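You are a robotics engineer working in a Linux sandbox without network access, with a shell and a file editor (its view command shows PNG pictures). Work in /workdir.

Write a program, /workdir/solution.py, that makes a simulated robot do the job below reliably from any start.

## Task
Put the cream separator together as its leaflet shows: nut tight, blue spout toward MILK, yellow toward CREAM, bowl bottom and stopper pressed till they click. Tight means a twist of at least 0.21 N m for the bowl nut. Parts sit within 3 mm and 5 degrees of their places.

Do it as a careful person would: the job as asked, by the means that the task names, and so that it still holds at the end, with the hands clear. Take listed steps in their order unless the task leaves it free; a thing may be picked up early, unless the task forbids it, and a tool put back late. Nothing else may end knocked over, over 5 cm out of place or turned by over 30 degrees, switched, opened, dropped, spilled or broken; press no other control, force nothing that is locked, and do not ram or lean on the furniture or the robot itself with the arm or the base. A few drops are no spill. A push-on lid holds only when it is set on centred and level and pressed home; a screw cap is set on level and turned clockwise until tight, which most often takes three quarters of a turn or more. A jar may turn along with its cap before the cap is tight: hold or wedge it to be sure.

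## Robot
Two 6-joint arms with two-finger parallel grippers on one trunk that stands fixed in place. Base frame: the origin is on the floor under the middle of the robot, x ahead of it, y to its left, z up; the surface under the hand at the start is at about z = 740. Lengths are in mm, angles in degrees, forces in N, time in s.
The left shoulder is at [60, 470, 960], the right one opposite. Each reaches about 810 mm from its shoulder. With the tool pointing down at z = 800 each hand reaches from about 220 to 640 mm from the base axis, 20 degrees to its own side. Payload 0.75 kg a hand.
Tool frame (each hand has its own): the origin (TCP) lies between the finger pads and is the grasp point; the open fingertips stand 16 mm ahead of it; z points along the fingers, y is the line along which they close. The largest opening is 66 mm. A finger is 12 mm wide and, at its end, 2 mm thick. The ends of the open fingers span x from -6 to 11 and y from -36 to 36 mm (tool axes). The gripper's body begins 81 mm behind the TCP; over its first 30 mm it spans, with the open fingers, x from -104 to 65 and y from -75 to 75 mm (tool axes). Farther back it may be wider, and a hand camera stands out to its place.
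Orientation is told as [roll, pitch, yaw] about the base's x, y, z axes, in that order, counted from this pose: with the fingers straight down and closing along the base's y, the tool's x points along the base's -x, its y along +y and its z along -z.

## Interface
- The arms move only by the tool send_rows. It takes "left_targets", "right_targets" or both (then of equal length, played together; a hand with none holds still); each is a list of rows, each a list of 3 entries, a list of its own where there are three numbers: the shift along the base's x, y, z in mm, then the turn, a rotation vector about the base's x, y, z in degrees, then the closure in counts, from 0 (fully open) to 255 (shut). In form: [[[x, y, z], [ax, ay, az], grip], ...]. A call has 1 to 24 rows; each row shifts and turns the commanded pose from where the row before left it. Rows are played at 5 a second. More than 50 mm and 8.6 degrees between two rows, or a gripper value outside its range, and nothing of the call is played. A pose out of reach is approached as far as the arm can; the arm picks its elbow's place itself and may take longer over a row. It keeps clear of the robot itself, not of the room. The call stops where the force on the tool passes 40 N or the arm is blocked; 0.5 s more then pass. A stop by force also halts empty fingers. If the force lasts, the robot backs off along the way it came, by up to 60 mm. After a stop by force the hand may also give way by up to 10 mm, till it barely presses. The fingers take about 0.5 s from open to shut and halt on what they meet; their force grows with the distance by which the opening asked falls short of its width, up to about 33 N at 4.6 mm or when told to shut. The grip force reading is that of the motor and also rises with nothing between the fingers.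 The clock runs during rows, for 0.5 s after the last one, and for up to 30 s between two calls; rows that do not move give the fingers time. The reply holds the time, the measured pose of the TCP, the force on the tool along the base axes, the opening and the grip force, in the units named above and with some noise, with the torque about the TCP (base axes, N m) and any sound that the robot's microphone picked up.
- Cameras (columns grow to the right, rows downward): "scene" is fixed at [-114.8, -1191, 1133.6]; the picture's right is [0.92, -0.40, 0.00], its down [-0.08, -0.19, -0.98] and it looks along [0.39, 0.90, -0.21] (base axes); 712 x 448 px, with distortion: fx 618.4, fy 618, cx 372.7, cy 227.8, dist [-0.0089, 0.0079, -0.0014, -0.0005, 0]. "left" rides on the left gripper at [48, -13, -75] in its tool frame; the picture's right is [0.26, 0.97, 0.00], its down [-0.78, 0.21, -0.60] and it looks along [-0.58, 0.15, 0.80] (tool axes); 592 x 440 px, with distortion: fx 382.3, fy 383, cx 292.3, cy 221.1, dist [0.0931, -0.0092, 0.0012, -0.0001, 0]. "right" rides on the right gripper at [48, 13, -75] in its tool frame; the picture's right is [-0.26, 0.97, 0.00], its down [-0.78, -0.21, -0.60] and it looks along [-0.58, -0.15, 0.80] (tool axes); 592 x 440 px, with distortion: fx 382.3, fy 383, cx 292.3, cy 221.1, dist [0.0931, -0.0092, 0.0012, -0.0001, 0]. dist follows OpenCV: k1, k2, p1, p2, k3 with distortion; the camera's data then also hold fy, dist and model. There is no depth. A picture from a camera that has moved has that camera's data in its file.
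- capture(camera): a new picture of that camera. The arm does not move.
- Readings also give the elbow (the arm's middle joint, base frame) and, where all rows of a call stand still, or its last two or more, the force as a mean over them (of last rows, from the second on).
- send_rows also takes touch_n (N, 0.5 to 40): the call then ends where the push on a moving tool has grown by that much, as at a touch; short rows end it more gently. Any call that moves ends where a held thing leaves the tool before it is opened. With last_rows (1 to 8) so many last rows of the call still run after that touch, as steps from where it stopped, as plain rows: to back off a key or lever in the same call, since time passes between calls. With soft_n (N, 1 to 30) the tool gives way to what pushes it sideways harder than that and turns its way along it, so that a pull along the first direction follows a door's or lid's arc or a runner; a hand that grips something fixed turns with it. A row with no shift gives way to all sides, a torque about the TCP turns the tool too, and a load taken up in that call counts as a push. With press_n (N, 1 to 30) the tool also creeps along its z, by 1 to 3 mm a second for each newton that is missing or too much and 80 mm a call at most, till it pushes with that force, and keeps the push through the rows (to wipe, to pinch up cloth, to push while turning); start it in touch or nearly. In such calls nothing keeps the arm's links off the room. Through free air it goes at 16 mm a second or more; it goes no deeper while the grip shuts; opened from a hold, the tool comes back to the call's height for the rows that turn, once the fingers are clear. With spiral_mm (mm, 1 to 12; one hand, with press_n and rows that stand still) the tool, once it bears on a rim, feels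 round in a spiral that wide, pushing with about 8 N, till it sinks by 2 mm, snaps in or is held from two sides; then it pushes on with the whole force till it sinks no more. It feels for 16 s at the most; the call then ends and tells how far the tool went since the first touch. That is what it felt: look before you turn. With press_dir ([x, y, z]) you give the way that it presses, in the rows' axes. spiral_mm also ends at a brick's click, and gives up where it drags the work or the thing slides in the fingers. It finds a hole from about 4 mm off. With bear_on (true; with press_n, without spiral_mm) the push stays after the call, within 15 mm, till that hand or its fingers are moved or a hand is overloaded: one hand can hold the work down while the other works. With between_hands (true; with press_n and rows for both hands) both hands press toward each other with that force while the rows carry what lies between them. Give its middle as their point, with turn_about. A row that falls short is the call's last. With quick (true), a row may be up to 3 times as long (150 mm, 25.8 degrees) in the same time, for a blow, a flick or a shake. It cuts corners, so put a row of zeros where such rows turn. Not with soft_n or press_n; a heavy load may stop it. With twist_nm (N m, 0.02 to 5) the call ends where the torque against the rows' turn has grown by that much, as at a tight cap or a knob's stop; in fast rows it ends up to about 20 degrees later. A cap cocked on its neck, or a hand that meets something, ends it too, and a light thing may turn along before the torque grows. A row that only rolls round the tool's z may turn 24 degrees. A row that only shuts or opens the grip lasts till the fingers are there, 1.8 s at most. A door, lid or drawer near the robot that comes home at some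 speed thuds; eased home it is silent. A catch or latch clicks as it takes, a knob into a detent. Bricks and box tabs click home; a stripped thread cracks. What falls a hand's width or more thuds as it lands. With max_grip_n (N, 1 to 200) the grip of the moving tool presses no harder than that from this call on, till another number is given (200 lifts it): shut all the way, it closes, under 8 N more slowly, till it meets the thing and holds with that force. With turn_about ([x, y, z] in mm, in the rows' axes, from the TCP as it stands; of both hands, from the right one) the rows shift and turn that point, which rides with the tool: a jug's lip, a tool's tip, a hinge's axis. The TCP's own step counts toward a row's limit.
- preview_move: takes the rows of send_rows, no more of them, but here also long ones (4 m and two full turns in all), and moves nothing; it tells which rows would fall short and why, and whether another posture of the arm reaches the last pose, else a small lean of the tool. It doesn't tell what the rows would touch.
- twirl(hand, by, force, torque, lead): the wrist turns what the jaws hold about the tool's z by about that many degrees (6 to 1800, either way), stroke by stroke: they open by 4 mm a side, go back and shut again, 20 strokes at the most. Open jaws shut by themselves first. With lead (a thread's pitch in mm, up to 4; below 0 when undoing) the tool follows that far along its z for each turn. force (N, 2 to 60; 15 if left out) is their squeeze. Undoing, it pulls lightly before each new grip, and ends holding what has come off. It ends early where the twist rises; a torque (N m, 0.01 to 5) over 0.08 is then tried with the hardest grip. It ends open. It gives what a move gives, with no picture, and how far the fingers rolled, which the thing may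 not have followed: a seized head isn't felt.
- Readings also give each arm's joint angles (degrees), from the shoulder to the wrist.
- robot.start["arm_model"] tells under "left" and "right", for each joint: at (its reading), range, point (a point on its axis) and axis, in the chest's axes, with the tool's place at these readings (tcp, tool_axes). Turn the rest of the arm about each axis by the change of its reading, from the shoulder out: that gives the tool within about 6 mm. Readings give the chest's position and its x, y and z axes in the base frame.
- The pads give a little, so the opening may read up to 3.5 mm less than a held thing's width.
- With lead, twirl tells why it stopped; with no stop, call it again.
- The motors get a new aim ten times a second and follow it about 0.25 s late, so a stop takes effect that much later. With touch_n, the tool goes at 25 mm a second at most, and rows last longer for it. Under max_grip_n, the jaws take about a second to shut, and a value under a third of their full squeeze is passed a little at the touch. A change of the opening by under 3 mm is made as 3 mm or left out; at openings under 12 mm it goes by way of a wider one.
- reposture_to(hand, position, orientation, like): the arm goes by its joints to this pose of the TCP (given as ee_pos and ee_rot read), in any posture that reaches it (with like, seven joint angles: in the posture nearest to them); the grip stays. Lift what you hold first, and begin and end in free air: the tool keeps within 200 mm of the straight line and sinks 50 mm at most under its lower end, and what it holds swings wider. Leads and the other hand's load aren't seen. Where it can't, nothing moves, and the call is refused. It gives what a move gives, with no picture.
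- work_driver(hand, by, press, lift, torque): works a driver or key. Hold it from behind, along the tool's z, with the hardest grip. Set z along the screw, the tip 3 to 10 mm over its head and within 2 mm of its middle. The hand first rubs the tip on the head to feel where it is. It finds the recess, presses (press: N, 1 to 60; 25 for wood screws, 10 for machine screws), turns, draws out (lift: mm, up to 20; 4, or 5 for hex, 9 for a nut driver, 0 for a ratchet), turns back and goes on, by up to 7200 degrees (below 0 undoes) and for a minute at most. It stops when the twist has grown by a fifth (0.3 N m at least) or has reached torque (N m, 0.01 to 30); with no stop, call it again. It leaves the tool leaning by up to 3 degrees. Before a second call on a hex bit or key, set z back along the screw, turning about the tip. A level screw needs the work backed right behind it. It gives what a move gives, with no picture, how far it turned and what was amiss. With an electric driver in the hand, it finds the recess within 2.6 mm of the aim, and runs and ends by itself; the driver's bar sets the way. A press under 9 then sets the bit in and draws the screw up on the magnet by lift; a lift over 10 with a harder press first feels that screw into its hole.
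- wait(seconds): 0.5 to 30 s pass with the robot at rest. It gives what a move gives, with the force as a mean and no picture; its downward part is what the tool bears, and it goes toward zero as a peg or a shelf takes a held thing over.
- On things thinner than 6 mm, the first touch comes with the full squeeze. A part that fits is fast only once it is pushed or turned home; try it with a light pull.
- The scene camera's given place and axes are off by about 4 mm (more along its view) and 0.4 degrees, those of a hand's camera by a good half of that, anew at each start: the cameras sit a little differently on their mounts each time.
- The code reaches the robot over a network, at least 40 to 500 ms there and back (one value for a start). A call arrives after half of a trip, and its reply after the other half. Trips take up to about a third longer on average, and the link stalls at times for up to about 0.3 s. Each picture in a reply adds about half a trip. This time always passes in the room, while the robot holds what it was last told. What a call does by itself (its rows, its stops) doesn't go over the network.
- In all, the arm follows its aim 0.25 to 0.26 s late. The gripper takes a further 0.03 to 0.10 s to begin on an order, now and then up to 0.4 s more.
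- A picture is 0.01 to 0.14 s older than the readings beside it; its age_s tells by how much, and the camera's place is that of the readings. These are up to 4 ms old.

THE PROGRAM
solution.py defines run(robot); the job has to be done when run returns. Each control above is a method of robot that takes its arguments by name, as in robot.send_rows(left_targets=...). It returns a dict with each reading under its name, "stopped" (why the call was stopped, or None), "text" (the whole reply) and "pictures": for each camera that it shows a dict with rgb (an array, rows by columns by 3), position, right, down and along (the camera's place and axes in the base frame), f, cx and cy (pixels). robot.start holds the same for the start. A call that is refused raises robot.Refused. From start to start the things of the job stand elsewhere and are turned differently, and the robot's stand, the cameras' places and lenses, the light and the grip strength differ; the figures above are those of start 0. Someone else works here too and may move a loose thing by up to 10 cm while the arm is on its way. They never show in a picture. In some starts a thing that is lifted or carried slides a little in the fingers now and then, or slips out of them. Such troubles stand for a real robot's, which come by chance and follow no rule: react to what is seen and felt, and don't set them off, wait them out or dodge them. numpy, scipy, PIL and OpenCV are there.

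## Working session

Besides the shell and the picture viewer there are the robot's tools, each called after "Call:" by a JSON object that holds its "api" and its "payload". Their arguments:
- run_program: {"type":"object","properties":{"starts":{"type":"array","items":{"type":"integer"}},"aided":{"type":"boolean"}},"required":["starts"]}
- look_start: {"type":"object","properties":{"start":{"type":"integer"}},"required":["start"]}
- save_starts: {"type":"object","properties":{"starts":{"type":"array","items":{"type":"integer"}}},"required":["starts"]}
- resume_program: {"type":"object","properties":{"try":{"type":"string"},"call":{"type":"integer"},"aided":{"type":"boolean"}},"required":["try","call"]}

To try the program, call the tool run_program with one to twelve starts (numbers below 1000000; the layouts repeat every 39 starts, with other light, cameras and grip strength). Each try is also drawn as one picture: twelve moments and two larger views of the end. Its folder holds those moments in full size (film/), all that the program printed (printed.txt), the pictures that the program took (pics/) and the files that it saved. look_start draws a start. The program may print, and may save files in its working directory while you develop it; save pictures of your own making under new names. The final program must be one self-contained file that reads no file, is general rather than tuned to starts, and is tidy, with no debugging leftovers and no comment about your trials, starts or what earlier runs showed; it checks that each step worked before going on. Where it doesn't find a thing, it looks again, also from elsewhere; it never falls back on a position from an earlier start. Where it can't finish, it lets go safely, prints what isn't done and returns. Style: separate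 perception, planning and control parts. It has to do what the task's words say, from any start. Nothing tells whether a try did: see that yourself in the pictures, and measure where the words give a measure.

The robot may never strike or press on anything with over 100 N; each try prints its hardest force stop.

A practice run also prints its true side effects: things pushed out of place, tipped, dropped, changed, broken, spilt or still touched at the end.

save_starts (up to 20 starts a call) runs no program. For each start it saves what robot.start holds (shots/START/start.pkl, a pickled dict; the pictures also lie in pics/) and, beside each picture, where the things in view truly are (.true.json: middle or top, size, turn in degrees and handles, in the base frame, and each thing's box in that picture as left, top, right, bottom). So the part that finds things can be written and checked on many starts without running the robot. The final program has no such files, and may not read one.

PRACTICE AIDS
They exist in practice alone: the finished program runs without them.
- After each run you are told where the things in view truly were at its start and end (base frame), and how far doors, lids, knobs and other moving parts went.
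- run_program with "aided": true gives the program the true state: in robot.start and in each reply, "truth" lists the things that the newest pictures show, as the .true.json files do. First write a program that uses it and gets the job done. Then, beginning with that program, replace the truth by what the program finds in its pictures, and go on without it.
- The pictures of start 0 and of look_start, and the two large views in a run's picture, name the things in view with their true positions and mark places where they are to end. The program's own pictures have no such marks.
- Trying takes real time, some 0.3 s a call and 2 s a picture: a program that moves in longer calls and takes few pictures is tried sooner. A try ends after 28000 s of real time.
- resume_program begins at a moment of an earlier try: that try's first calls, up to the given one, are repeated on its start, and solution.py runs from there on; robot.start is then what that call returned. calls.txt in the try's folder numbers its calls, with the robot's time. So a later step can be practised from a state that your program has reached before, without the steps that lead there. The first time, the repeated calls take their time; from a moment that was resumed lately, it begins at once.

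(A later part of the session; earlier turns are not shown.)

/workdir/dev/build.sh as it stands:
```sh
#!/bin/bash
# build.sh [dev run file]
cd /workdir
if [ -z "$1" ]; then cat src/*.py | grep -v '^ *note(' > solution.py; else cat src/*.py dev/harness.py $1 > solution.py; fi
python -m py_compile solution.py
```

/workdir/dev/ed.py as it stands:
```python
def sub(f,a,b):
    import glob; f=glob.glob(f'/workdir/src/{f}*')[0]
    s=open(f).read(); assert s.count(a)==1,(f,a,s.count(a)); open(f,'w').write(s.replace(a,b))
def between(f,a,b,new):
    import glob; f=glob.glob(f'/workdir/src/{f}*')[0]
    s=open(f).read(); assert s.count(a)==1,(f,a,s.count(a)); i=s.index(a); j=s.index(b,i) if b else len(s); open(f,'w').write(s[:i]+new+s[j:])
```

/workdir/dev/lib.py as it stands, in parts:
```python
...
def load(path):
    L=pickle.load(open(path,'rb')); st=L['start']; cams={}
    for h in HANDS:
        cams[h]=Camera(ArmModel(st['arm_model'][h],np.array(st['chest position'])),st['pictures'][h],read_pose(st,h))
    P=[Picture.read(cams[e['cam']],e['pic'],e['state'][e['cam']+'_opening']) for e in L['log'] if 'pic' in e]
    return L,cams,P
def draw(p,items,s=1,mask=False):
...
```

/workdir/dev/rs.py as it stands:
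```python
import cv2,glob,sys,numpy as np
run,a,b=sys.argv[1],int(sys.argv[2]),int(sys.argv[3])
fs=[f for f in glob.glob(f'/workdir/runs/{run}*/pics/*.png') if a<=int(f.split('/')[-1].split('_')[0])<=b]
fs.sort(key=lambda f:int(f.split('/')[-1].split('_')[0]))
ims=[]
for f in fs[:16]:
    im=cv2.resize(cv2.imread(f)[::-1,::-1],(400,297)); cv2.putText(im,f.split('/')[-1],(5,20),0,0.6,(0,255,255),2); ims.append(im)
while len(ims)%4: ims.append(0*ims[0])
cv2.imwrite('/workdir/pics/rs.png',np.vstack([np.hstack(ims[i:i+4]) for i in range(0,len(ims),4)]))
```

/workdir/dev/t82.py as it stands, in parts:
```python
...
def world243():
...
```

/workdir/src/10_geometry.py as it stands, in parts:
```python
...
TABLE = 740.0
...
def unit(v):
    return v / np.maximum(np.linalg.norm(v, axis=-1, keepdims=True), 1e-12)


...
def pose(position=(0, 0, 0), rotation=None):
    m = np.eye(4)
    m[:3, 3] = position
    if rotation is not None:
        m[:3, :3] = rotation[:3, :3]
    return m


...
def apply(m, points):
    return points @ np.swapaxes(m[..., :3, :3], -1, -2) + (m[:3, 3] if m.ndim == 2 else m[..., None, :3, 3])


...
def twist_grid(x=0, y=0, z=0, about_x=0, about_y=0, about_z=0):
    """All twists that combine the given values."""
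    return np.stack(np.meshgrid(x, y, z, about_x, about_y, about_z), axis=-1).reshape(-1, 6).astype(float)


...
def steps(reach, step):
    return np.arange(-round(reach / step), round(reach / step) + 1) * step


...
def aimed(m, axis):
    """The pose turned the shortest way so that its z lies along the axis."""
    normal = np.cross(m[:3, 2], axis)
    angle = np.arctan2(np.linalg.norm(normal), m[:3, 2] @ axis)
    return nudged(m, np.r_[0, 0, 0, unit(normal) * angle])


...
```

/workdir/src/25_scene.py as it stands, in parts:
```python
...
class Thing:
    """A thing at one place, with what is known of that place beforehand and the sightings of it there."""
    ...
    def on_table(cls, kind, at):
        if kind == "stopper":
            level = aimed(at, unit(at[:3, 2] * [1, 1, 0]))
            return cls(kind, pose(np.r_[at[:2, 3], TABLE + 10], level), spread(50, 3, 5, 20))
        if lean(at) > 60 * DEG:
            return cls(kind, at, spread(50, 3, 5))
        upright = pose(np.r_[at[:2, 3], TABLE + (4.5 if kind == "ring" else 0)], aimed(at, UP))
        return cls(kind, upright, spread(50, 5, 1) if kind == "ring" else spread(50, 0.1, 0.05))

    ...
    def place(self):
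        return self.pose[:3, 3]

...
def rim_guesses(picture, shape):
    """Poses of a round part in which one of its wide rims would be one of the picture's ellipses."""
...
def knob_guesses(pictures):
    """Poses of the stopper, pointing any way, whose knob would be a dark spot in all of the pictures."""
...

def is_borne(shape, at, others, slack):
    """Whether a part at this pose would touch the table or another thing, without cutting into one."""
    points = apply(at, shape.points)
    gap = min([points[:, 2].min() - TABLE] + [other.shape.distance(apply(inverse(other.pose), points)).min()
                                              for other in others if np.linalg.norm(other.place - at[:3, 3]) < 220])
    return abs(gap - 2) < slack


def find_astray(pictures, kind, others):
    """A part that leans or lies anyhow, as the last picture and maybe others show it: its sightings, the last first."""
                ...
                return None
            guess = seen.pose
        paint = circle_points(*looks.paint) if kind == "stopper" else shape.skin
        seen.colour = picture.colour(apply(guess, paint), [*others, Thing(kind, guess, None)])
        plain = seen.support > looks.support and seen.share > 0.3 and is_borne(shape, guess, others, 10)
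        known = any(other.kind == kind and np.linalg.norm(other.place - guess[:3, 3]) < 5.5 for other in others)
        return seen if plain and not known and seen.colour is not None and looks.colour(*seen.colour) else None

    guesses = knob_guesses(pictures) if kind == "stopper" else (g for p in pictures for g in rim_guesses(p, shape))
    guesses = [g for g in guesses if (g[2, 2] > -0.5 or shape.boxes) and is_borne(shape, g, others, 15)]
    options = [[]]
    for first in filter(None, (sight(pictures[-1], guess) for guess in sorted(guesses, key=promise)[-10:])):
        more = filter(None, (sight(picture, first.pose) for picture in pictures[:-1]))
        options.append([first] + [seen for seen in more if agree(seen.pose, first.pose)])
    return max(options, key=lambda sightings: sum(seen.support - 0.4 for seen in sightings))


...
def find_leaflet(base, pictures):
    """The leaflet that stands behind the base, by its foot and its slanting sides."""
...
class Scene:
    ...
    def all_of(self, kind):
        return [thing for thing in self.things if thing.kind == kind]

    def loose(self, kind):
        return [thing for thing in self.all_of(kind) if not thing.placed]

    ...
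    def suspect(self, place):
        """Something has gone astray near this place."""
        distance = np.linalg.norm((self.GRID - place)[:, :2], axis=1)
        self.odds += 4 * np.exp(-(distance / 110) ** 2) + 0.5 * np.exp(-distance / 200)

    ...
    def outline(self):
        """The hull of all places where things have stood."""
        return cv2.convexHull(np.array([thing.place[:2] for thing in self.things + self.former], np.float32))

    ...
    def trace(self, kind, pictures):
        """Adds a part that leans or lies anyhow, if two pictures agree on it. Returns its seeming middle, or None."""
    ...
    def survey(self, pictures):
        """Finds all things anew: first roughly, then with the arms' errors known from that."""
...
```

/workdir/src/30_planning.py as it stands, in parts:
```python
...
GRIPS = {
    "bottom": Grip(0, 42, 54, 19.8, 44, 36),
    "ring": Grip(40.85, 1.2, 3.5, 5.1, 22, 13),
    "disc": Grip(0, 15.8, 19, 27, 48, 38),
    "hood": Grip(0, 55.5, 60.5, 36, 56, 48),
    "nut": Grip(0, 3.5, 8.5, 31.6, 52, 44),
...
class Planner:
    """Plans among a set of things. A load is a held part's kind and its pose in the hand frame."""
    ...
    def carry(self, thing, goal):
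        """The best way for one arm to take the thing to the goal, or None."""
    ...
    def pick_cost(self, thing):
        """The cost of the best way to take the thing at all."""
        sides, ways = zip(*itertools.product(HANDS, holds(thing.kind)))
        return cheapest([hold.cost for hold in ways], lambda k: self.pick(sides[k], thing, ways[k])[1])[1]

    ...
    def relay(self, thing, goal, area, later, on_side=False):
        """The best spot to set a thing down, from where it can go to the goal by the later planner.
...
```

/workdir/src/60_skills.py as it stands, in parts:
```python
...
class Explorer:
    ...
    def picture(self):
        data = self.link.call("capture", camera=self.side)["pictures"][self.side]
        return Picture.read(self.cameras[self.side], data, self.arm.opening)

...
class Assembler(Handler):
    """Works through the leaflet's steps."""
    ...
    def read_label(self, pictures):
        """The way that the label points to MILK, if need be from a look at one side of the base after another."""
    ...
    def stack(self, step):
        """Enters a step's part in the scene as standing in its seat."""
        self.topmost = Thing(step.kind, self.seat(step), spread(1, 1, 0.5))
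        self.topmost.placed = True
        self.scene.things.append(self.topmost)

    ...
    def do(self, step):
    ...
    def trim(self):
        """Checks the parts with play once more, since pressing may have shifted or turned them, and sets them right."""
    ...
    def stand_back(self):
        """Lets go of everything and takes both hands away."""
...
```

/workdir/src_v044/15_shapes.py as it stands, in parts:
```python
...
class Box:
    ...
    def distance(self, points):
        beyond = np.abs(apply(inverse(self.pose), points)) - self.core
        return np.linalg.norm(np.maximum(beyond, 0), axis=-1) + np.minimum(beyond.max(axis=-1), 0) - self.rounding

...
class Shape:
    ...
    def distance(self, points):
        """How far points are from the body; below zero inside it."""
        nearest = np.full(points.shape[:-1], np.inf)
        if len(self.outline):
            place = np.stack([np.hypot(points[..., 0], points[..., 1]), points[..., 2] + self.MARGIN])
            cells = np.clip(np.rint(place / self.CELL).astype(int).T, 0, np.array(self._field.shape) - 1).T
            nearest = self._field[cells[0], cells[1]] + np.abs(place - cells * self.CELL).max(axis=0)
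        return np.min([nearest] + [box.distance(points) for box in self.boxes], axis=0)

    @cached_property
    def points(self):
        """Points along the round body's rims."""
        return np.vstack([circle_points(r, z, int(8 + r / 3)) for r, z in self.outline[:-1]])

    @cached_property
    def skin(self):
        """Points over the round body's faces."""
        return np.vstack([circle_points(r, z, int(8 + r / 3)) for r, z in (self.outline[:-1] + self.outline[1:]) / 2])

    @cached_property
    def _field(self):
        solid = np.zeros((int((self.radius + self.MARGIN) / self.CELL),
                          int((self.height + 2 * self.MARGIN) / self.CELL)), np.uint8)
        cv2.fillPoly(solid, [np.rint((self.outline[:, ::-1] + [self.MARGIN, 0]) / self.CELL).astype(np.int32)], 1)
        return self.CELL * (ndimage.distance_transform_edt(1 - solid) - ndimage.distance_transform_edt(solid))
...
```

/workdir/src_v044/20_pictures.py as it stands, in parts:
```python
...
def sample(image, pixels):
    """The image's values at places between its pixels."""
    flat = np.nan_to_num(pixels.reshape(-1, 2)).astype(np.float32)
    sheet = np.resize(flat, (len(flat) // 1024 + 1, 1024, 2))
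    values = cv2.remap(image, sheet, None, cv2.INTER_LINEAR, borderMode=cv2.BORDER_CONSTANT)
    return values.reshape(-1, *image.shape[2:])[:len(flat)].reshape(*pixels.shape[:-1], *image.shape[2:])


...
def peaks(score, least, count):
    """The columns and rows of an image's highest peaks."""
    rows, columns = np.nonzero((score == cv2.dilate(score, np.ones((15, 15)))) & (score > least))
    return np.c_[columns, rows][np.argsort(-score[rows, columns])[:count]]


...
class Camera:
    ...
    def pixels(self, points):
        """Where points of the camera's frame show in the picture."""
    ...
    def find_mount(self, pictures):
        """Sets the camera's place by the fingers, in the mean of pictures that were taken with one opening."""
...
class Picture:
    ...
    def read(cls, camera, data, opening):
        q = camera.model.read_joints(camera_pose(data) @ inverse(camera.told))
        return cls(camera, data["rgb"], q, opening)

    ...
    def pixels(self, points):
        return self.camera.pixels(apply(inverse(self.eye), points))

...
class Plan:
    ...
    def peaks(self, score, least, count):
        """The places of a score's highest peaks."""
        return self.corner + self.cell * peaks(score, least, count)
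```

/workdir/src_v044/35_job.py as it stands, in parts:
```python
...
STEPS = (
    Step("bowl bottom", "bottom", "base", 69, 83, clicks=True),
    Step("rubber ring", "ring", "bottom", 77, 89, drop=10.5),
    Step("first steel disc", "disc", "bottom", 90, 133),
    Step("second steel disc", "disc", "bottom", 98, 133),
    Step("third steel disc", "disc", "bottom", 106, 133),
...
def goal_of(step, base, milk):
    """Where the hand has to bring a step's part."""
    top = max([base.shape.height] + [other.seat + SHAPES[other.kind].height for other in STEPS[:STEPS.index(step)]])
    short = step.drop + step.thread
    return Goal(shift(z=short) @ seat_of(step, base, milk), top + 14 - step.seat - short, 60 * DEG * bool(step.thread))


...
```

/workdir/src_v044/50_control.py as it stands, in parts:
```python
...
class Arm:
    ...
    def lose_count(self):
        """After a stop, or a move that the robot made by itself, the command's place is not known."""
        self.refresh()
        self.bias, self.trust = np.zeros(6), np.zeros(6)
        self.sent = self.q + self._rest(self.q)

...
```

View /workdir/pics/t82.png

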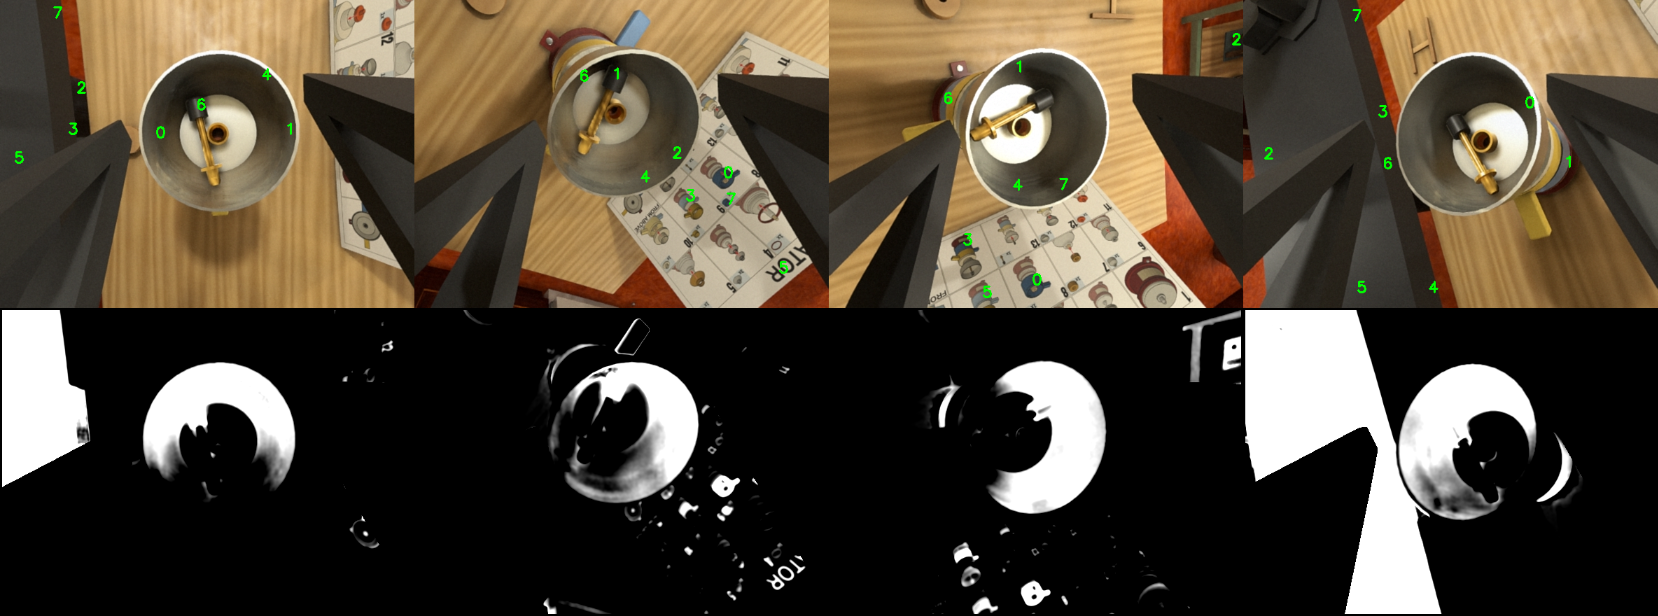

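```bash
cd /workdir/dev; export OMP_NUM_THREADS=1; cat > t83.py <<'EOF'
from t82 import *
cams,pic,sc,base=world243()
P=[pic(n) for n in (893,896,900,902,910,912,914,916)]
ims=[]
for p in P:
    red,green,blue=cv2.split(p.rgb)
    dark=-np.log(red+15)
    spot=(cv2.GaussianBlur(dark,(0,0),6)-cv2.GaussianBlur(dark,(0,0),20))*p.usable
    brass=np.clip(cv2.GaussianBlur((green-blue)/(green+10),(0,0),2)*2-.6,0,1)*p.usable
    im=p.rgb.astype(np.uint8).copy()
    for i,(u,v) in enumerate(peaks(spot,.08,12)): cv2.putText(im,str(i),(int(u),int(v)),0,.7,(0,255,0),2)
    g=lambda a:np.repeat(np.clip(a*255,0,255).astype(np.uint8)[...,None],3,2)
    ims.append(np.vstack([im,g(spot*1.5),g(brass)]))
cv2.imwrite('/workdir/pics/t82.png',cv2.resize(np.hstack(ims[3:]),None,fx=.55,fy=.55)[:,:,::-1])
EOF
python t83.py
```

```text
(no output)
```

View /workdir/pics/t82.png

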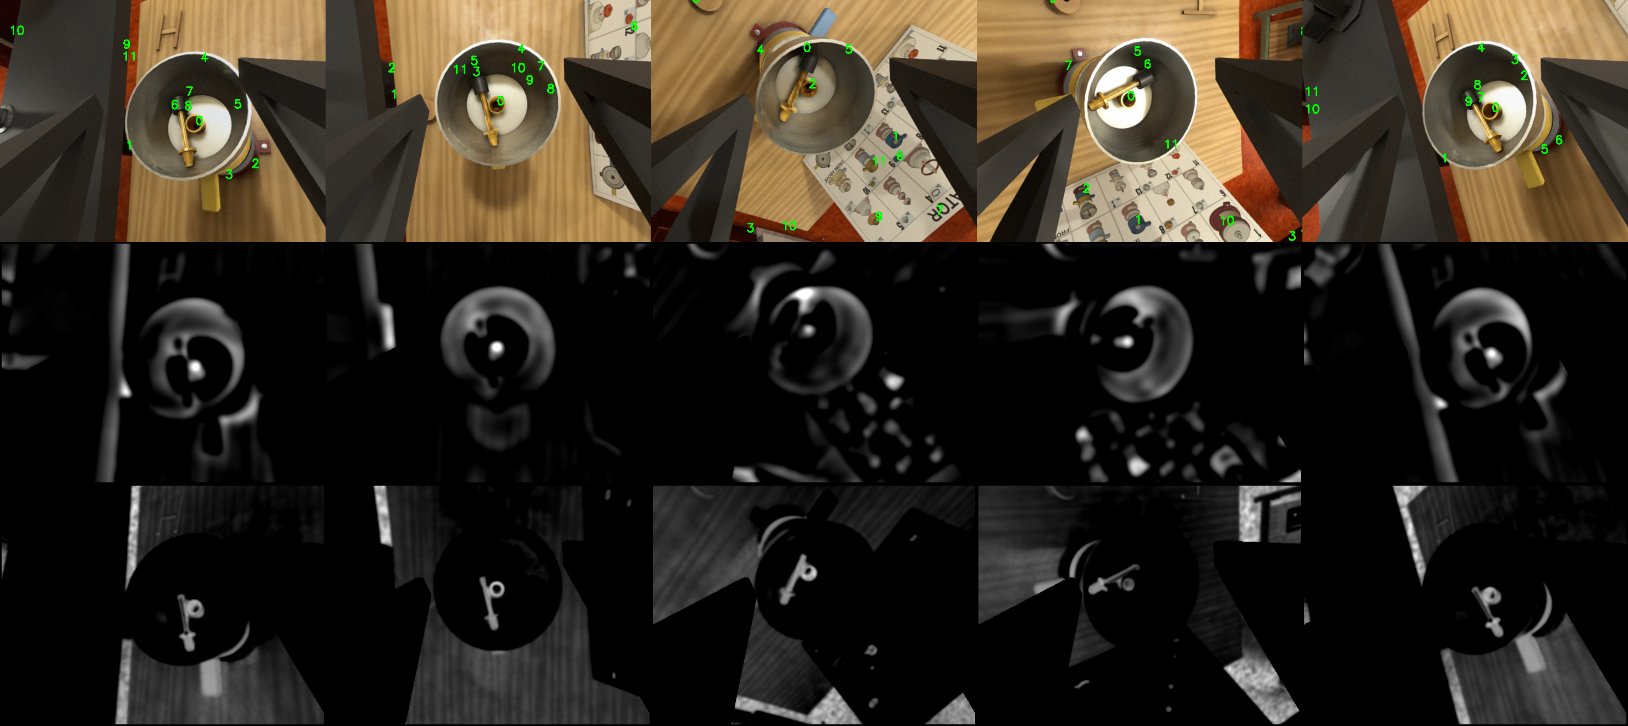

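```bash
cd /workdir; cat > /tmp/e.py <<'EOF'
exec(open('dev/ed.py').read())
sub('20','''    @cached_property
    def cones(self):''','''    @cached_property
    def warmth(self):
        """Near 1 where the picture is strongly yellow, as brass is, and 0 on steel."""
        _, green, blue = cv2.split(cv2.GaussianBlur(self.rgb, (0, 0), 2))
        return np.clip(2.5 - 4 * blue / (green + 1), 0, 1) * self.usable

    @cached_property
    def cones(self):''')
sub('25','''def is_borne(''','''def stem_guesses(pictures, can):
    """Poses of the stopper in the can whose stem would lie along what looks like brass in the pictures."""
    def warmth(points):
        return np.mean([sample(picture.warmth, picture.pixels(points)) for picture in pictures], axis=0)

    places = twist_grid(*[steps(60, 2)] * 2, np.arange(18, 80, 2))[:, :3]
    places = apply(can.pose, places[(can.shape.distance(places) > 2) & (np.hypot(*places[:, :2].T) < 62)])
    places = places[warmth(places) > 0.55]
    if len(places) > 50 and len(pictures) > 1:
        feet, beyond = np.random.default_rng(0).choice(places, (2, 30000))
        axes, along = unit(beyond - feet), np.arange(-6, 76, 4)
        scores = warmth(feet[:, None] + axes[:, None] * along[:, None]) @ np.where((along > 0) & (along < 68), 1, -1)
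        yield from (aimed(pose(feet[k]), axes[k]) for k in np.argsort(-scores)[:150])


def is_borne(''')
sub('25','''    guesses = knob_guesses(pictures) if kind == "stopper" else (g for p in pictures for g in rim_guesses(p, shape))
''','''    if kind == "stopper":
        sources = [knob_guesses(pictures)] + [stem_guesses(pictures, can) for can in others if can.kind == "can"]
    else:
        sources = [rim_guesses(picture, shape) for picture in pictures]
    guesses = itertools.chain(*sources)
''')
EOF
python /tmp/e.py; cd dev; export OMP_NUM_THREADS=1; cat > t84.py <<'EOF'
from t82 import *
cams,pic,sc,base=world243()
P=[pic(n) for n in (893,896,900,902,910,912,914,916)]
ims=[]
for a,b in ((0,2),(1,3),(2,4),(4,5),(4,6),(4,7),(4,8),(5,7),(6,8)):
    t=time.time(); s=find_astray(P[a:b],'stopper',sc.things); print(a,b,round(time.time()-t,1),[(round(x.support,2),x.pose[:3,3].round(1),x.pose[:3,2].round(2)) for x in s])
print(sc.trace('stopper',P[4:6]))
th=sc.loose('stopper')[0]; print(th.pose, th.lowest)
sc.fixtures=[find_leaflet(base,P)]
pl=Planner(cams,sc.things+sc.fixtures); goal=goal_of(STEPS[-1],base,np.pi/2)
t=time.time(); c=pl.carry(th,goal); print(c,time.time()-t)
print(pl.pick_cost(th))
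r=pl.relay(th,goal,sc.outline(),pl); print(r,time.time()-t)
cv2.imwrite('/workdir/pics/t82.png',np.hstack([draw(p,[(th.shape,th.pose)]) for p in P[5:]])[:,:,::-1])
EOF
python t84.py
```

```text
0 2 2.9 [(0.62, array([ 418.4, -148.9,  961.6]), array([-0.2 ,  0.98, -0.08])), (0.61, array([ 417.3, -149. ,  960.7]), array([-0.2 ,  0.98, -0.08]))]
1 3 2.2 [(0.63, array([ 417.5, -148.2,  962.2]), array([-0.19,  0.98, -0.09])), (0.61, array([ 418.5, -148.9,  961.4]), array([-0.2 ,  0.98, -0.08]))]
2 4 2.1 []
4 5 0.0 []
4 6 3.0 [(0.59, array([ 418.2, -149. ,  962. ]), array([-0.19,  0.98, -0.11])), (0.51, array([ 417.7, -148.9,  964. ]), array([-0.2 ,  0.97, -0.11]))]
4 7 4.2 [(0.62, array([ 418. , -148.1,  960.2]), array([-0.2 ,  0.98, -0.08])), (0.51, array([ 417.8, -149. ,  962.7]), array([-0.2 ,  0.97, -0.09])), (0.6, array([ 418.4, -148.8,  961.7]), array([-0.2 ,  0.98, -0.08]))]
4 8 5.8 [(0.57, array([ 418. , -149. ,  961.5]), array([-0.2 ,  0.98, -0.09])), (0.52, array([ 417.7, -148.9,  963.5]), array([-0.2 ,  0.97, -0.1 ])), (0.61, array([ 418.3, -148.9,  961.7]), array([-0.2 ,  0.98, -0.09])), (0.61, array([ 418. , -148.2,  960.5]), array([-0.2 ,  0.98, -0.08]))]
5 7 2.5 [(0.61, array([ 418.4, -147.8,  959.3]), array([-0.21,  0.98, -0.07])), (0.6, array([ 418.3, -148.8,  961.7]), array([-0.2 ,  0.98, -0.08]))]
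6 8 2.6 [(0.58, array([ 418. , -149. ,  961.4]), array([-0.2 ,  0.98, -0.09])), (0.62, array([ 418.4, -147.7,  958.9]), array([-0.2 ,  0.98, -0.07]))]
[ 410.22 -106.28  957.29]
[[   0.97    0.14   -0.19  418.01]
 [   0.2    -0.07    0.98 -149.08]
 [   0.12   -0.99   -0.09  962.76]
 [   0.      0.      0.      1.  ]] 945.6258278715142
None 7.777677297592163
2.365187856870174
(np.float64(4.46824818063496), Goal(pose=array([[   0.97,    0.12,   -0.19,  332.14],
       [   0.19,    0.02,    0.98, -281.52],
       [   0.12,   -0.99,    0.  ,  750.5 ],
       [   0.  ,    0.  ,    0.  ,    1.  ]]), above=35, sweep=0.0), Carry(cost=np.float64(2.846180333967639), side='right', grip=Grip(radius=0, tip=4.5, middle=78.0, width=18.4, wide=34, narrow=30, tilts=(40, 45, 50, 55, 60, 65, 70, 80, 90, 100, 110, 120), skew=0), pick=array([[-0.1 , -0.96, -0.28, -1.24],
       [ 0.33, -0.29,  0.9 ,  4.04],
       [-0.94,  0.  ,  0.34, 79.54],
       [ 0.  ,  0.  ,  0.  ,  1.  ]]), place=array([[-0.07, -0.98, -0.2 , -0.88],
       [ 0.33, -0.21,  0.92,  4.14],
       [-0.94,  0.  ,  0.34, 79.54],
       [ 0.  ,  0.  ,  0.  ,  1.  ]]))) 12.189421653747559
```

```bash
cd /workdir; cat > dev/e18.py <<'EOF'


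def run(robot):
    import glob, json
    class Fake: start=pickle.load(open('/workdir/shots/243/start.pkl','rb'))
    w=Assembler(Fake); w.link.robot=robot; w.link.readings=robot.start; cams=w.cameras; sc=w.scene
    def pic(n,opening=66):
        f=glob.glob(f'/workdir/runs/044_start243/pics/{n:03d}_*.png')[0]; d=json.load(open(f[:-3]+'json')); d['rgb']=cv2.imread(f)[:,:,::-1]
        return Picture.read(cams[f[:-4].split('_')[-1]],d,opening)
    R=[pic(n) for n in (4,6,8,11,13,16)]; L=[pic(n) for n in (20,22,24,27,29)]
    cams['right'].find_mount(R); cams['left'].find_mount(L)
    P=R+L+[pic(32),pic(36),pic(39),pic(43)]; sc.survey(P)
    w.base=base=sc.all_of('base')[0]; base.placed=True; w.milk=w.read_label(P); w.area=sc.outline()
    sc.fixtures=[find_leaflet(base,P)]+[Thing("rest", pose(np.r_[r.place[:2], TABLE]), None) for r in sc.all_of("ring")]
    inside=robot.start['time_s']>1100
    keep=('base','holder')+(() if inside else ('stopper',))
    sc.former+=[t for t in sc.things if t.kind not in keep]; sc.things=[t for t in sc.things if t.kind in keep]
    for st in STEPS[:-1]: w.stack(st)
    w.side='right'; w.grip=GRIPS['stopper']
    for a in w.arms.values(): a.lose_count()
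    if inside: sc.suspect(base.place)
    try:
        w.do(STEPS[-1]); w.trim()
    except Trouble as t: print(t)
    w.stand_back()
EOF
dev/build.sh dev/e18.py
```

```text
(no output)
```

Call:
{"api": "resume_program", "payload": {"try": "044_start243", "call": 840}}

```text
start 243: the program ran to its end; ended at 1423 s after 112 calls; force stops 0; side effects: none; picture: runs/046_start243/film.png
truly, at the start (base frame, mm): rubber ring middle [286.0, 217.0, 751.0], turned -98.0 degrees; steel disc middle [490.0, 14.0, 751.0], turned 55.0 degrees; steel disc middle [412.0, 146.0, 751.0], turned -101.0 degrees; steel disc middle [507.0, 287.0, 751.0], turned 16.0 degrees; brass top disc middle [528.0, 145.0, 751.0], turned -87.0 degrees; bowl hood middle [620.0, 271.0, 772.0], turned -3.0 degrees; blue milk spout middle [290.0, -284.0, 772.0], turned 90.0 degrees; yellow cream spout middle [471.0, -291.0, 766.0], turned 5.0 degrees; float chamber middle [298.0, -451.0, 759.0], turned -93.0 degrees; orange float middle [563.0, -94.0, 752.0], turned -157.0 degrees; milk can middle [466.0, -479.0, 779.0], turned 38.0 degrees; bowl bottom middle [345.0, 8.0, 786.0], turned -57.0 degrees; bowl nut middle [514.0, -178.0, 747.0], turned -164.0 degrees; can stopper middle [249.0, -170.0, 750.0], turned 173.0 degrees; stopper holder middle [260.0, -100.0, 751.0], turned -90.0 degrees; ring rest middle [286.0, 217.0, 744.0], turned -98.0 degrees
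truly, at the end (base frame, mm): blue milk spout middle [420.0, -76.0, 830.0], turned -91.0 degrees; yellow cream spout middle [417.0, -124.0, 882.0], turned -91.0 degrees; float chamber middle [418.0, -99.0, 921.0], turned -53.0 degrees; milk can middle [419.0, -99.0, 968.0], turned 83.0 degrees; ring rest middle [286.0, 217.0, 744.0], turned -98.0 degrees
stopper: the part isn't to be seen
stopper: the part isn't to be seen
stopper: the part isn't to be seen
gave up on the stopper
```

```bash
cd /workdir; head -50 runs/046_start243/notes.txt | cut -c1-250; ls runs/046_start243/pics | grep png | sort -n | head -20 | tr '\n' ' '; ls runs | tail -3; python dev/rs.py 046_start243 0 9999
```

```text
[0] inks front=0.00 inks=[0.0, 0.0]
[0] inks front=180.00 inks=[np.float32(-0.87443733), 0.0]
[0] checkpoint step13 call=0 t=992.18
[0] ==== stopper 
[0] search missing=['stopper'] spot=[380.   5. 745.]
[4] searched missing=['stopper']
[4] search missing=['stopper'] spot=[ 505. -170.  745.]
[7] searched missing=['stopper']
[7] search missing=['stopper'] spot=[ 330. -170.  745.]
[9] searched missing=['stopper']
[9] search missing=['stopper'] spot=[ 455. -470.  745.]
[11] searched missing=['stopper']
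[11] search missing=['stopper'] spot=[ 305. -445.  745.]
[13] searched missing=['stopper']
[13] search missing=['stopper'] spot=[555. -95. 745.]
[15] searched missing=['stopper']
[15] search missing=['stopper'] spot=[605. 280. 745.]
[18] searched missing=['stopper']
[18] search missing=['stopper'] spot=[255. -20. 745.]
[20] searched missing=['stopper']
[20] search missing=['stopper'] spot=[ 405. -295.  745.]
[23] searched missing=['stopper']
[23] search missing=['stopper'] spot=[405. 155. 745.]
[26] searched missing=['stopper']
[26] search missing=['stopper'] spot=[ 280. -245.  745.]
[29] searched missing=['stopper']
[29] search missing=['stopper'] spot=[555. 130. 745.]
[32] searched missing=['stopper']
[32] search missing=['stopper'] spot=[280. 105. 745.]
[34] searched missing=['stopper']
[34] search missing=['stopper'] spot=[ 505. -420.  745.]
[37] searched missing=['stopper']
[37] TROUBLE why=the part isn't to be seen
[38] search missing=['stopper'] spot=[ 230. -145.  745.]
[40] searched missing=['stopper']
[40] search missing=['stopper'] spot=[555.  30. 745.]
[43] searched missing=['stopper']
[43] search missing=['stopper'] spot=[405. 280. 745.]
[45] searched missing=['stopper']
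[45] search missing=['stopper'] spot=[505. -70. 745.]
[48] searched missing=['stopper']
[48] search missing=['stopper'] spot=[ 555. -295.  745.]
[50] searched missing=['stopper']
[50] search missing=['stopper'] spot=[ 255. -345.  745.]
[52] searched missing=['stopper']
[52] search missing=['stopper'] spot=[ 455. -345.  745.]
[54] searched missing=['stopper']
[54] search missing=['stopper'] spot=[ 280. -470.  745.]
[56] searched missing=['stopper']
[56] search missing=['stopper'] spot=[ 605. -120.  745.]
895_left.png 898_right.png 900_right.png 902_right.png 904_right.png 906_right.png 909_left.png 911_left.png 914_right.png 917_left.png 921_right.png 924_left.png 926_left.png 929_right.png 932_right.png 935_left.png 937_left.png 940_right.png 942_right.png 944_right.png 044_start244
044_start245
046_start243
```

View /workdir/pics/rs.png

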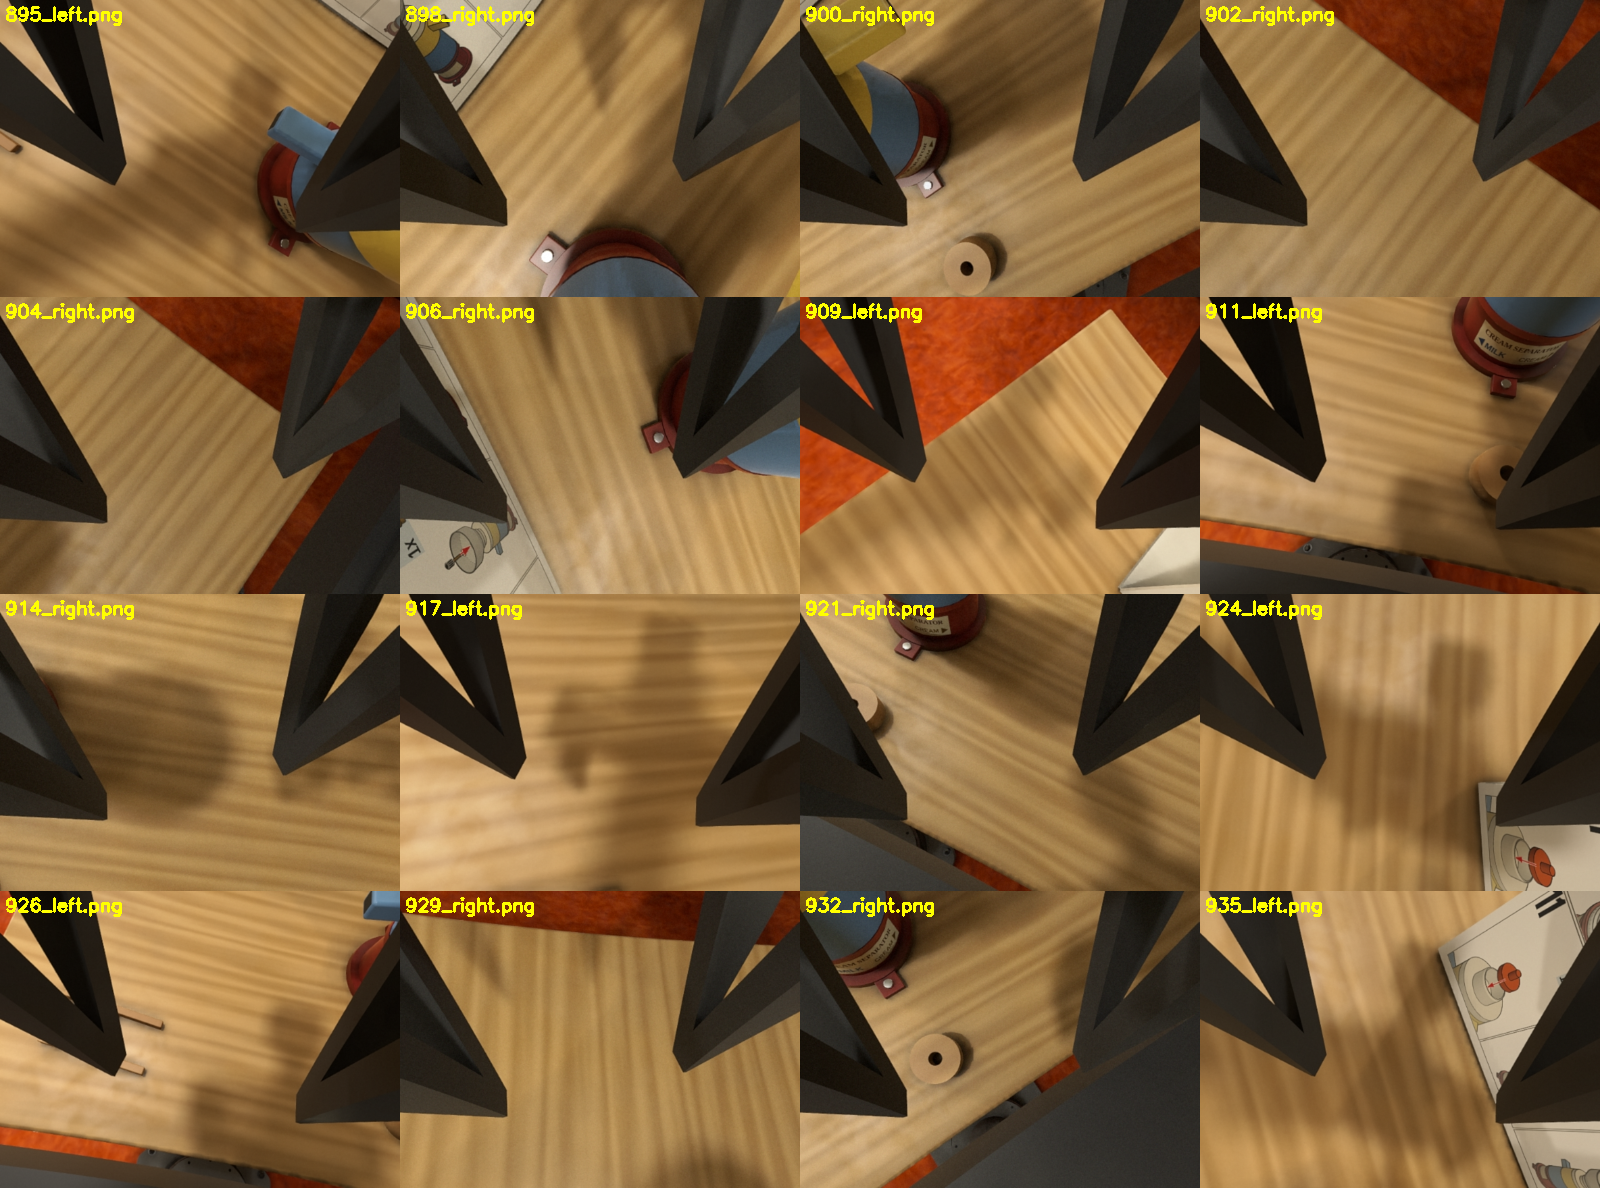

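```bash
cd /workdir; sed -i 's/    if inside: sc.suspect(base.place)/    print([t.kind for t in sc.former])\n    if inside: sc.suspect(base.place); sc.former.append(Thing("stopper",shift(249,-170,750),None))/' dev/e18.py; dev/build.sh dev/e18.py
```

```text
(no output)
```

Call:
{"api": "resume_program", "payload": {"try": "044_start243", "call": 840}}

```text
start 243: the program ran to its end; ended at 1327 s after 94 calls; force stops 0; side effects: none; picture: runs/047_start243/film.png
truly, at the start (base frame, mm): rubber ring middle [286.0, 217.0, 751.0], turned -98.0 degrees; steel disc middle [490.0, 14.0, 751.0], turned 55.0 degrees; steel disc middle [412.0, 146.0, 751.0], turned -101.0 degrees; steel disc middle [507.0, 287.0, 751.0], turned 16.0 degrees; brass top disc middle [528.0, 145.0, 751.0], turned -87.0 degrees; bowl hood middle [620.0, 271.0, 772.0], turned -3.0 degrees; blue milk spout middle [290.0, -284.0, 772.0], turned 90.0 degrees; yellow cream spout middle [471.0, -291.0, 766.0], turned 5.0 degrees; float chamber middle [298.0, -451.0, 759.0], turned -93.0 degrees; orange float middle [563.0, -94.0, 752.0], turned -157.0 degrees; milk can middle [466.0, -479.0, 779.0], turned 38.0 degrees; bowl bottom middle [345.0, 8.0, 786.0], turned -57.0 degrees; bowl nut middle [514.0, -178.0, 747.0], turned -164.0 degrees; can stopper middle [249.0, -170.0, 750.0], turned 173.0 degrees; stopper holder middle [260.0, -100.0, 751.0], turned -90.0 degrees; ring rest middle [286.0, 217.0, 744.0], turned -98.0 degrees
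truly, at the end (base frame, mm): blue milk spout middle [420.0, -76.0, 830.0], turned -91.0 degrees; yellow cream spout middle [417.0, -124.0, 882.0], turned -91.0 degrees; float chamber middle [419.0, -100.0, 921.0], turned -53.0 degrees; milk can middle [420.0, -100.0, 968.0], turned 82.0 degrees; can stopper middle [420.0, -100.0, 987.0], turned 88.0 degrees; ring rest middle [286.0, 217.0, 744.0], turned -98.0 degrees
['bottom', 'ring', 'disc', 'disc', 'disc', 'disc', 'hood', 'nut', 'blue', 'yellow', 'chamber', 'float', 'can']
```

```bash
cd /workdir; grep -v "searched\|] down\|] in " runs/047_start243/notes.txt | cut -c1-220
```

```text
[0] inks front=0.00 inks=[0.0, 0.0]
[0] inks front=180.00 inks=[np.float32(-0.87443733), 0.0]
[0] checkpoint step13 call=0 t=55.81
[0] ==== stopper 
[0] search missing=['stopper'] spot=[380.   5. 745.]
[4] astray s=[]
[4] search missing=['stopper'] spot=[ 505. -170.  745.]
[7] astray s=[]
[9] astray s=[]
[11] astray s=[(0.59, array([ 418., -148.,  962.]), array([-0.2 ,  0.98, -0.07])), (0.51, array([ 419., -148.,  962.]), array([-0.2 ,  0.97, -0.09]))]
[11] plan direct=inf relay=4.57 side=None tilt=None
[11] move kind=stopper start=[ 418.17 -147.84  961.47] to=[320.43  33.07 750.5 ] side=right cost=4.08
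[13] before grip there=True fresh=True s=0.59 share=0.98 off=[ 0.02  0.09  0.04 -0.44 -0.1  -0.08] votes=0.00
[16] before grip there=True fresh=True s=0.58 share=0.98 off=[-0.01  0.01  0.1   0.14  0.03 -0.02] votes=0.00
[19] at grip miss=[ 0.4   0.08  0.24  0.1  -0.   -0.04]
[20] closed miss=[ 0.53  0.4   0.15  0.11 -0.   -0.24] opening=18.70 width=18.40 f=[0.5 1.2 4.5]
[24] held scores=[0.67 0.67] moved=[-0.86  1.9   0.65  0.13 -0.02 -0.49]
[28] held scores=[0.58 0.58] moved=[ 0.07 -0.11 -0.12  0.06 -0.07  0.02]
[38] plan direct=0.50 relay=False side=left tilt=50.00
[43] before grip there=True fresh=True s=0.74 share=0.42 off=[-0.33 -0.17  0.18  0.09 -0.1   0.22] votes=0.00
[46] before grip there=True fresh=True s=0.70 share=0.47 off=[ 0.01 -0.    0.17 -0.01  0.01  0.08] votes=0.00
[49] at grip miss=[-0.16 -0.54 -0.07 -0.28 -0.07  0.01]
[50] closed miss=[-0.69 -0.45 -0.74 -0.28  0.05  0.04] opening=18.50 width=18.40 f=[0.7 0.7 2.2]
[52] held scores=[0.62 0.69] moved=[ 0.44  0.89  0.14 -0.13  0.14 -0.15]
[55] held scores=[0.74 0.63] moved=[ 1.38 -1.23 -0.02 -0.55 -0.9  -0.  ]
[59] held scores=[0.8 0.8] moved=[-0.31  0.26 -0.01  0.11  0.2   0.  ]
[62] entry miss=[-0.42  0.11 -0.63  0.07  0.12 -0.06] f=[ 0.1 -1.  -1.7]
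[71] near s=[(0.65, np.float64(0.42), array([0.5, 1.7, 0.9]))]
[71] seated off=[ 0.52  1.68  0.9  -0.3   0.03 -0.  ]
[79] poked z=293.12 miss=[-1.29  0.21  0.51  0.26  0.01 -0.1 ] f=[4.5 4.4 3.5]
[80] push F=8 z=292.10 f=[ 1.3  2.  12.6]
[81] reply heard=snap
[81] push F=14 z=291.70 f=[ 5.1  6.4 18.4]
[86] near s=[(0.64, np.float64(0.66), array([-1.5, -0.5,  4.8]))]
[86] seated off=[-1.54 -0.54  4.81  0.37 -0.32 -0.  ]
[92] stack kind=blue s=[(0.62, np.float64(0.29), array([ 0. ,  0.7, -0.1])), (0.69, np.float64(0.28), array([-0.1,  0. , -0.1]))]
[92] stack kind=yellow s=[(0.81, np.float64(0.22), array([-1.7,  1.1, -0.1])), (0.65, np.float64(0.22), array([-2. ,  0.5, -0. ]))]
[92] stack kind=chamber s=[(0.7, np.float64(0.56), array([-0.7,  1.4, -0.1])), (0.73, np.float64(0.55), array([-0.9,  1. , -0. ]))]
[92] stack kind=can s=[(0.65, np.float64(0.96), array([ 0.4,  0.6, -0.1])), (0.7, np.float64(0.96), array([-0.1,  0.5,  0.2]))]
[92] checked 
[92] checked2 
[92] misses blue=[-0.18 -0.13 -0.75] yellow=[-1.99  0.29 -0.5 ] chamber=[-0.91  0.7   0.  ] float=[-0.91  0.7   0.  ] can=[0.   0.03 0.  ]
```

Call:
{"api": "resume_program", "payload": {"try": "044_start243", "call": 812}}

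```text
start 243: the program ran to its end; ended at 1201 s after 57 calls; force stops 0; side effects: none; picture: runs/048_start243/film.png
truly, at the start (base frame, mm): rubber ring middle [286.0, 217.0, 751.0], turned -98.0 degrees; steel disc middle [490.0, 14.0, 751.0], turned 55.0 degrees; steel disc middle [412.0, 146.0, 751.0], turned -101.0 degrees; steel disc middle [507.0, 287.0, 751.0], turned 16.0 degrees; brass top disc middle [528.0, 145.0, 751.0], turned -87.0 degrees; bowl hood middle [620.0, 271.0, 772.0], turned -3.0 degrees; blue milk spout middle [290.0, -284.0, 772.0], turned 90.0 degrees; yellow cream spout middle [471.0, -291.0, 766.0], turned 5.0 degrees; float chamber middle [298.0, -451.0, 759.0], turned -93.0 degrees; orange float middle [563.0, -94.0, 752.0], turned -157.0 degrees; milk can middle [466.0, -479.0, 779.0], turned 38.0 degrees; bowl bottom middle [345.0, 8.0, 786.0], turned -57.0 degrees; bowl nut middle [514.0, -178.0, 747.0], turned -164.0 degrees; can stopper middle [249.0, -170.0, 750.0], turned 173.0 degrees; stopper holder middle [260.0, -100.0, 751.0], turned -90.0 degrees; ring rest middle [286.0, 217.0, 744.0], turned -98.0 degrees
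truly, at the end (base frame, mm): blue milk spout middle [420.0, -76.0, 830.0], turned -91.0 degrees; yellow cream spout middle [417.0, -124.0, 882.0], turned -91.0 degrees; float chamber middle [418.0, -99.0, 921.0], turned -53.0 degrees; milk can middle [419.0, -100.0, 968.0], turned 83.0 degrees; can stopper middle [419.0, -100.0, 987.0], turned 174.0 degrees; ring rest middle [286.0, 217.0, 744.0], turned -98.0 degrees
['bottom', 'ring', 'disc', 'disc', 'disc', 'disc', 'hood', 'nut', 'blue', 'yellow', 'chamber', 'float', 'can']
```

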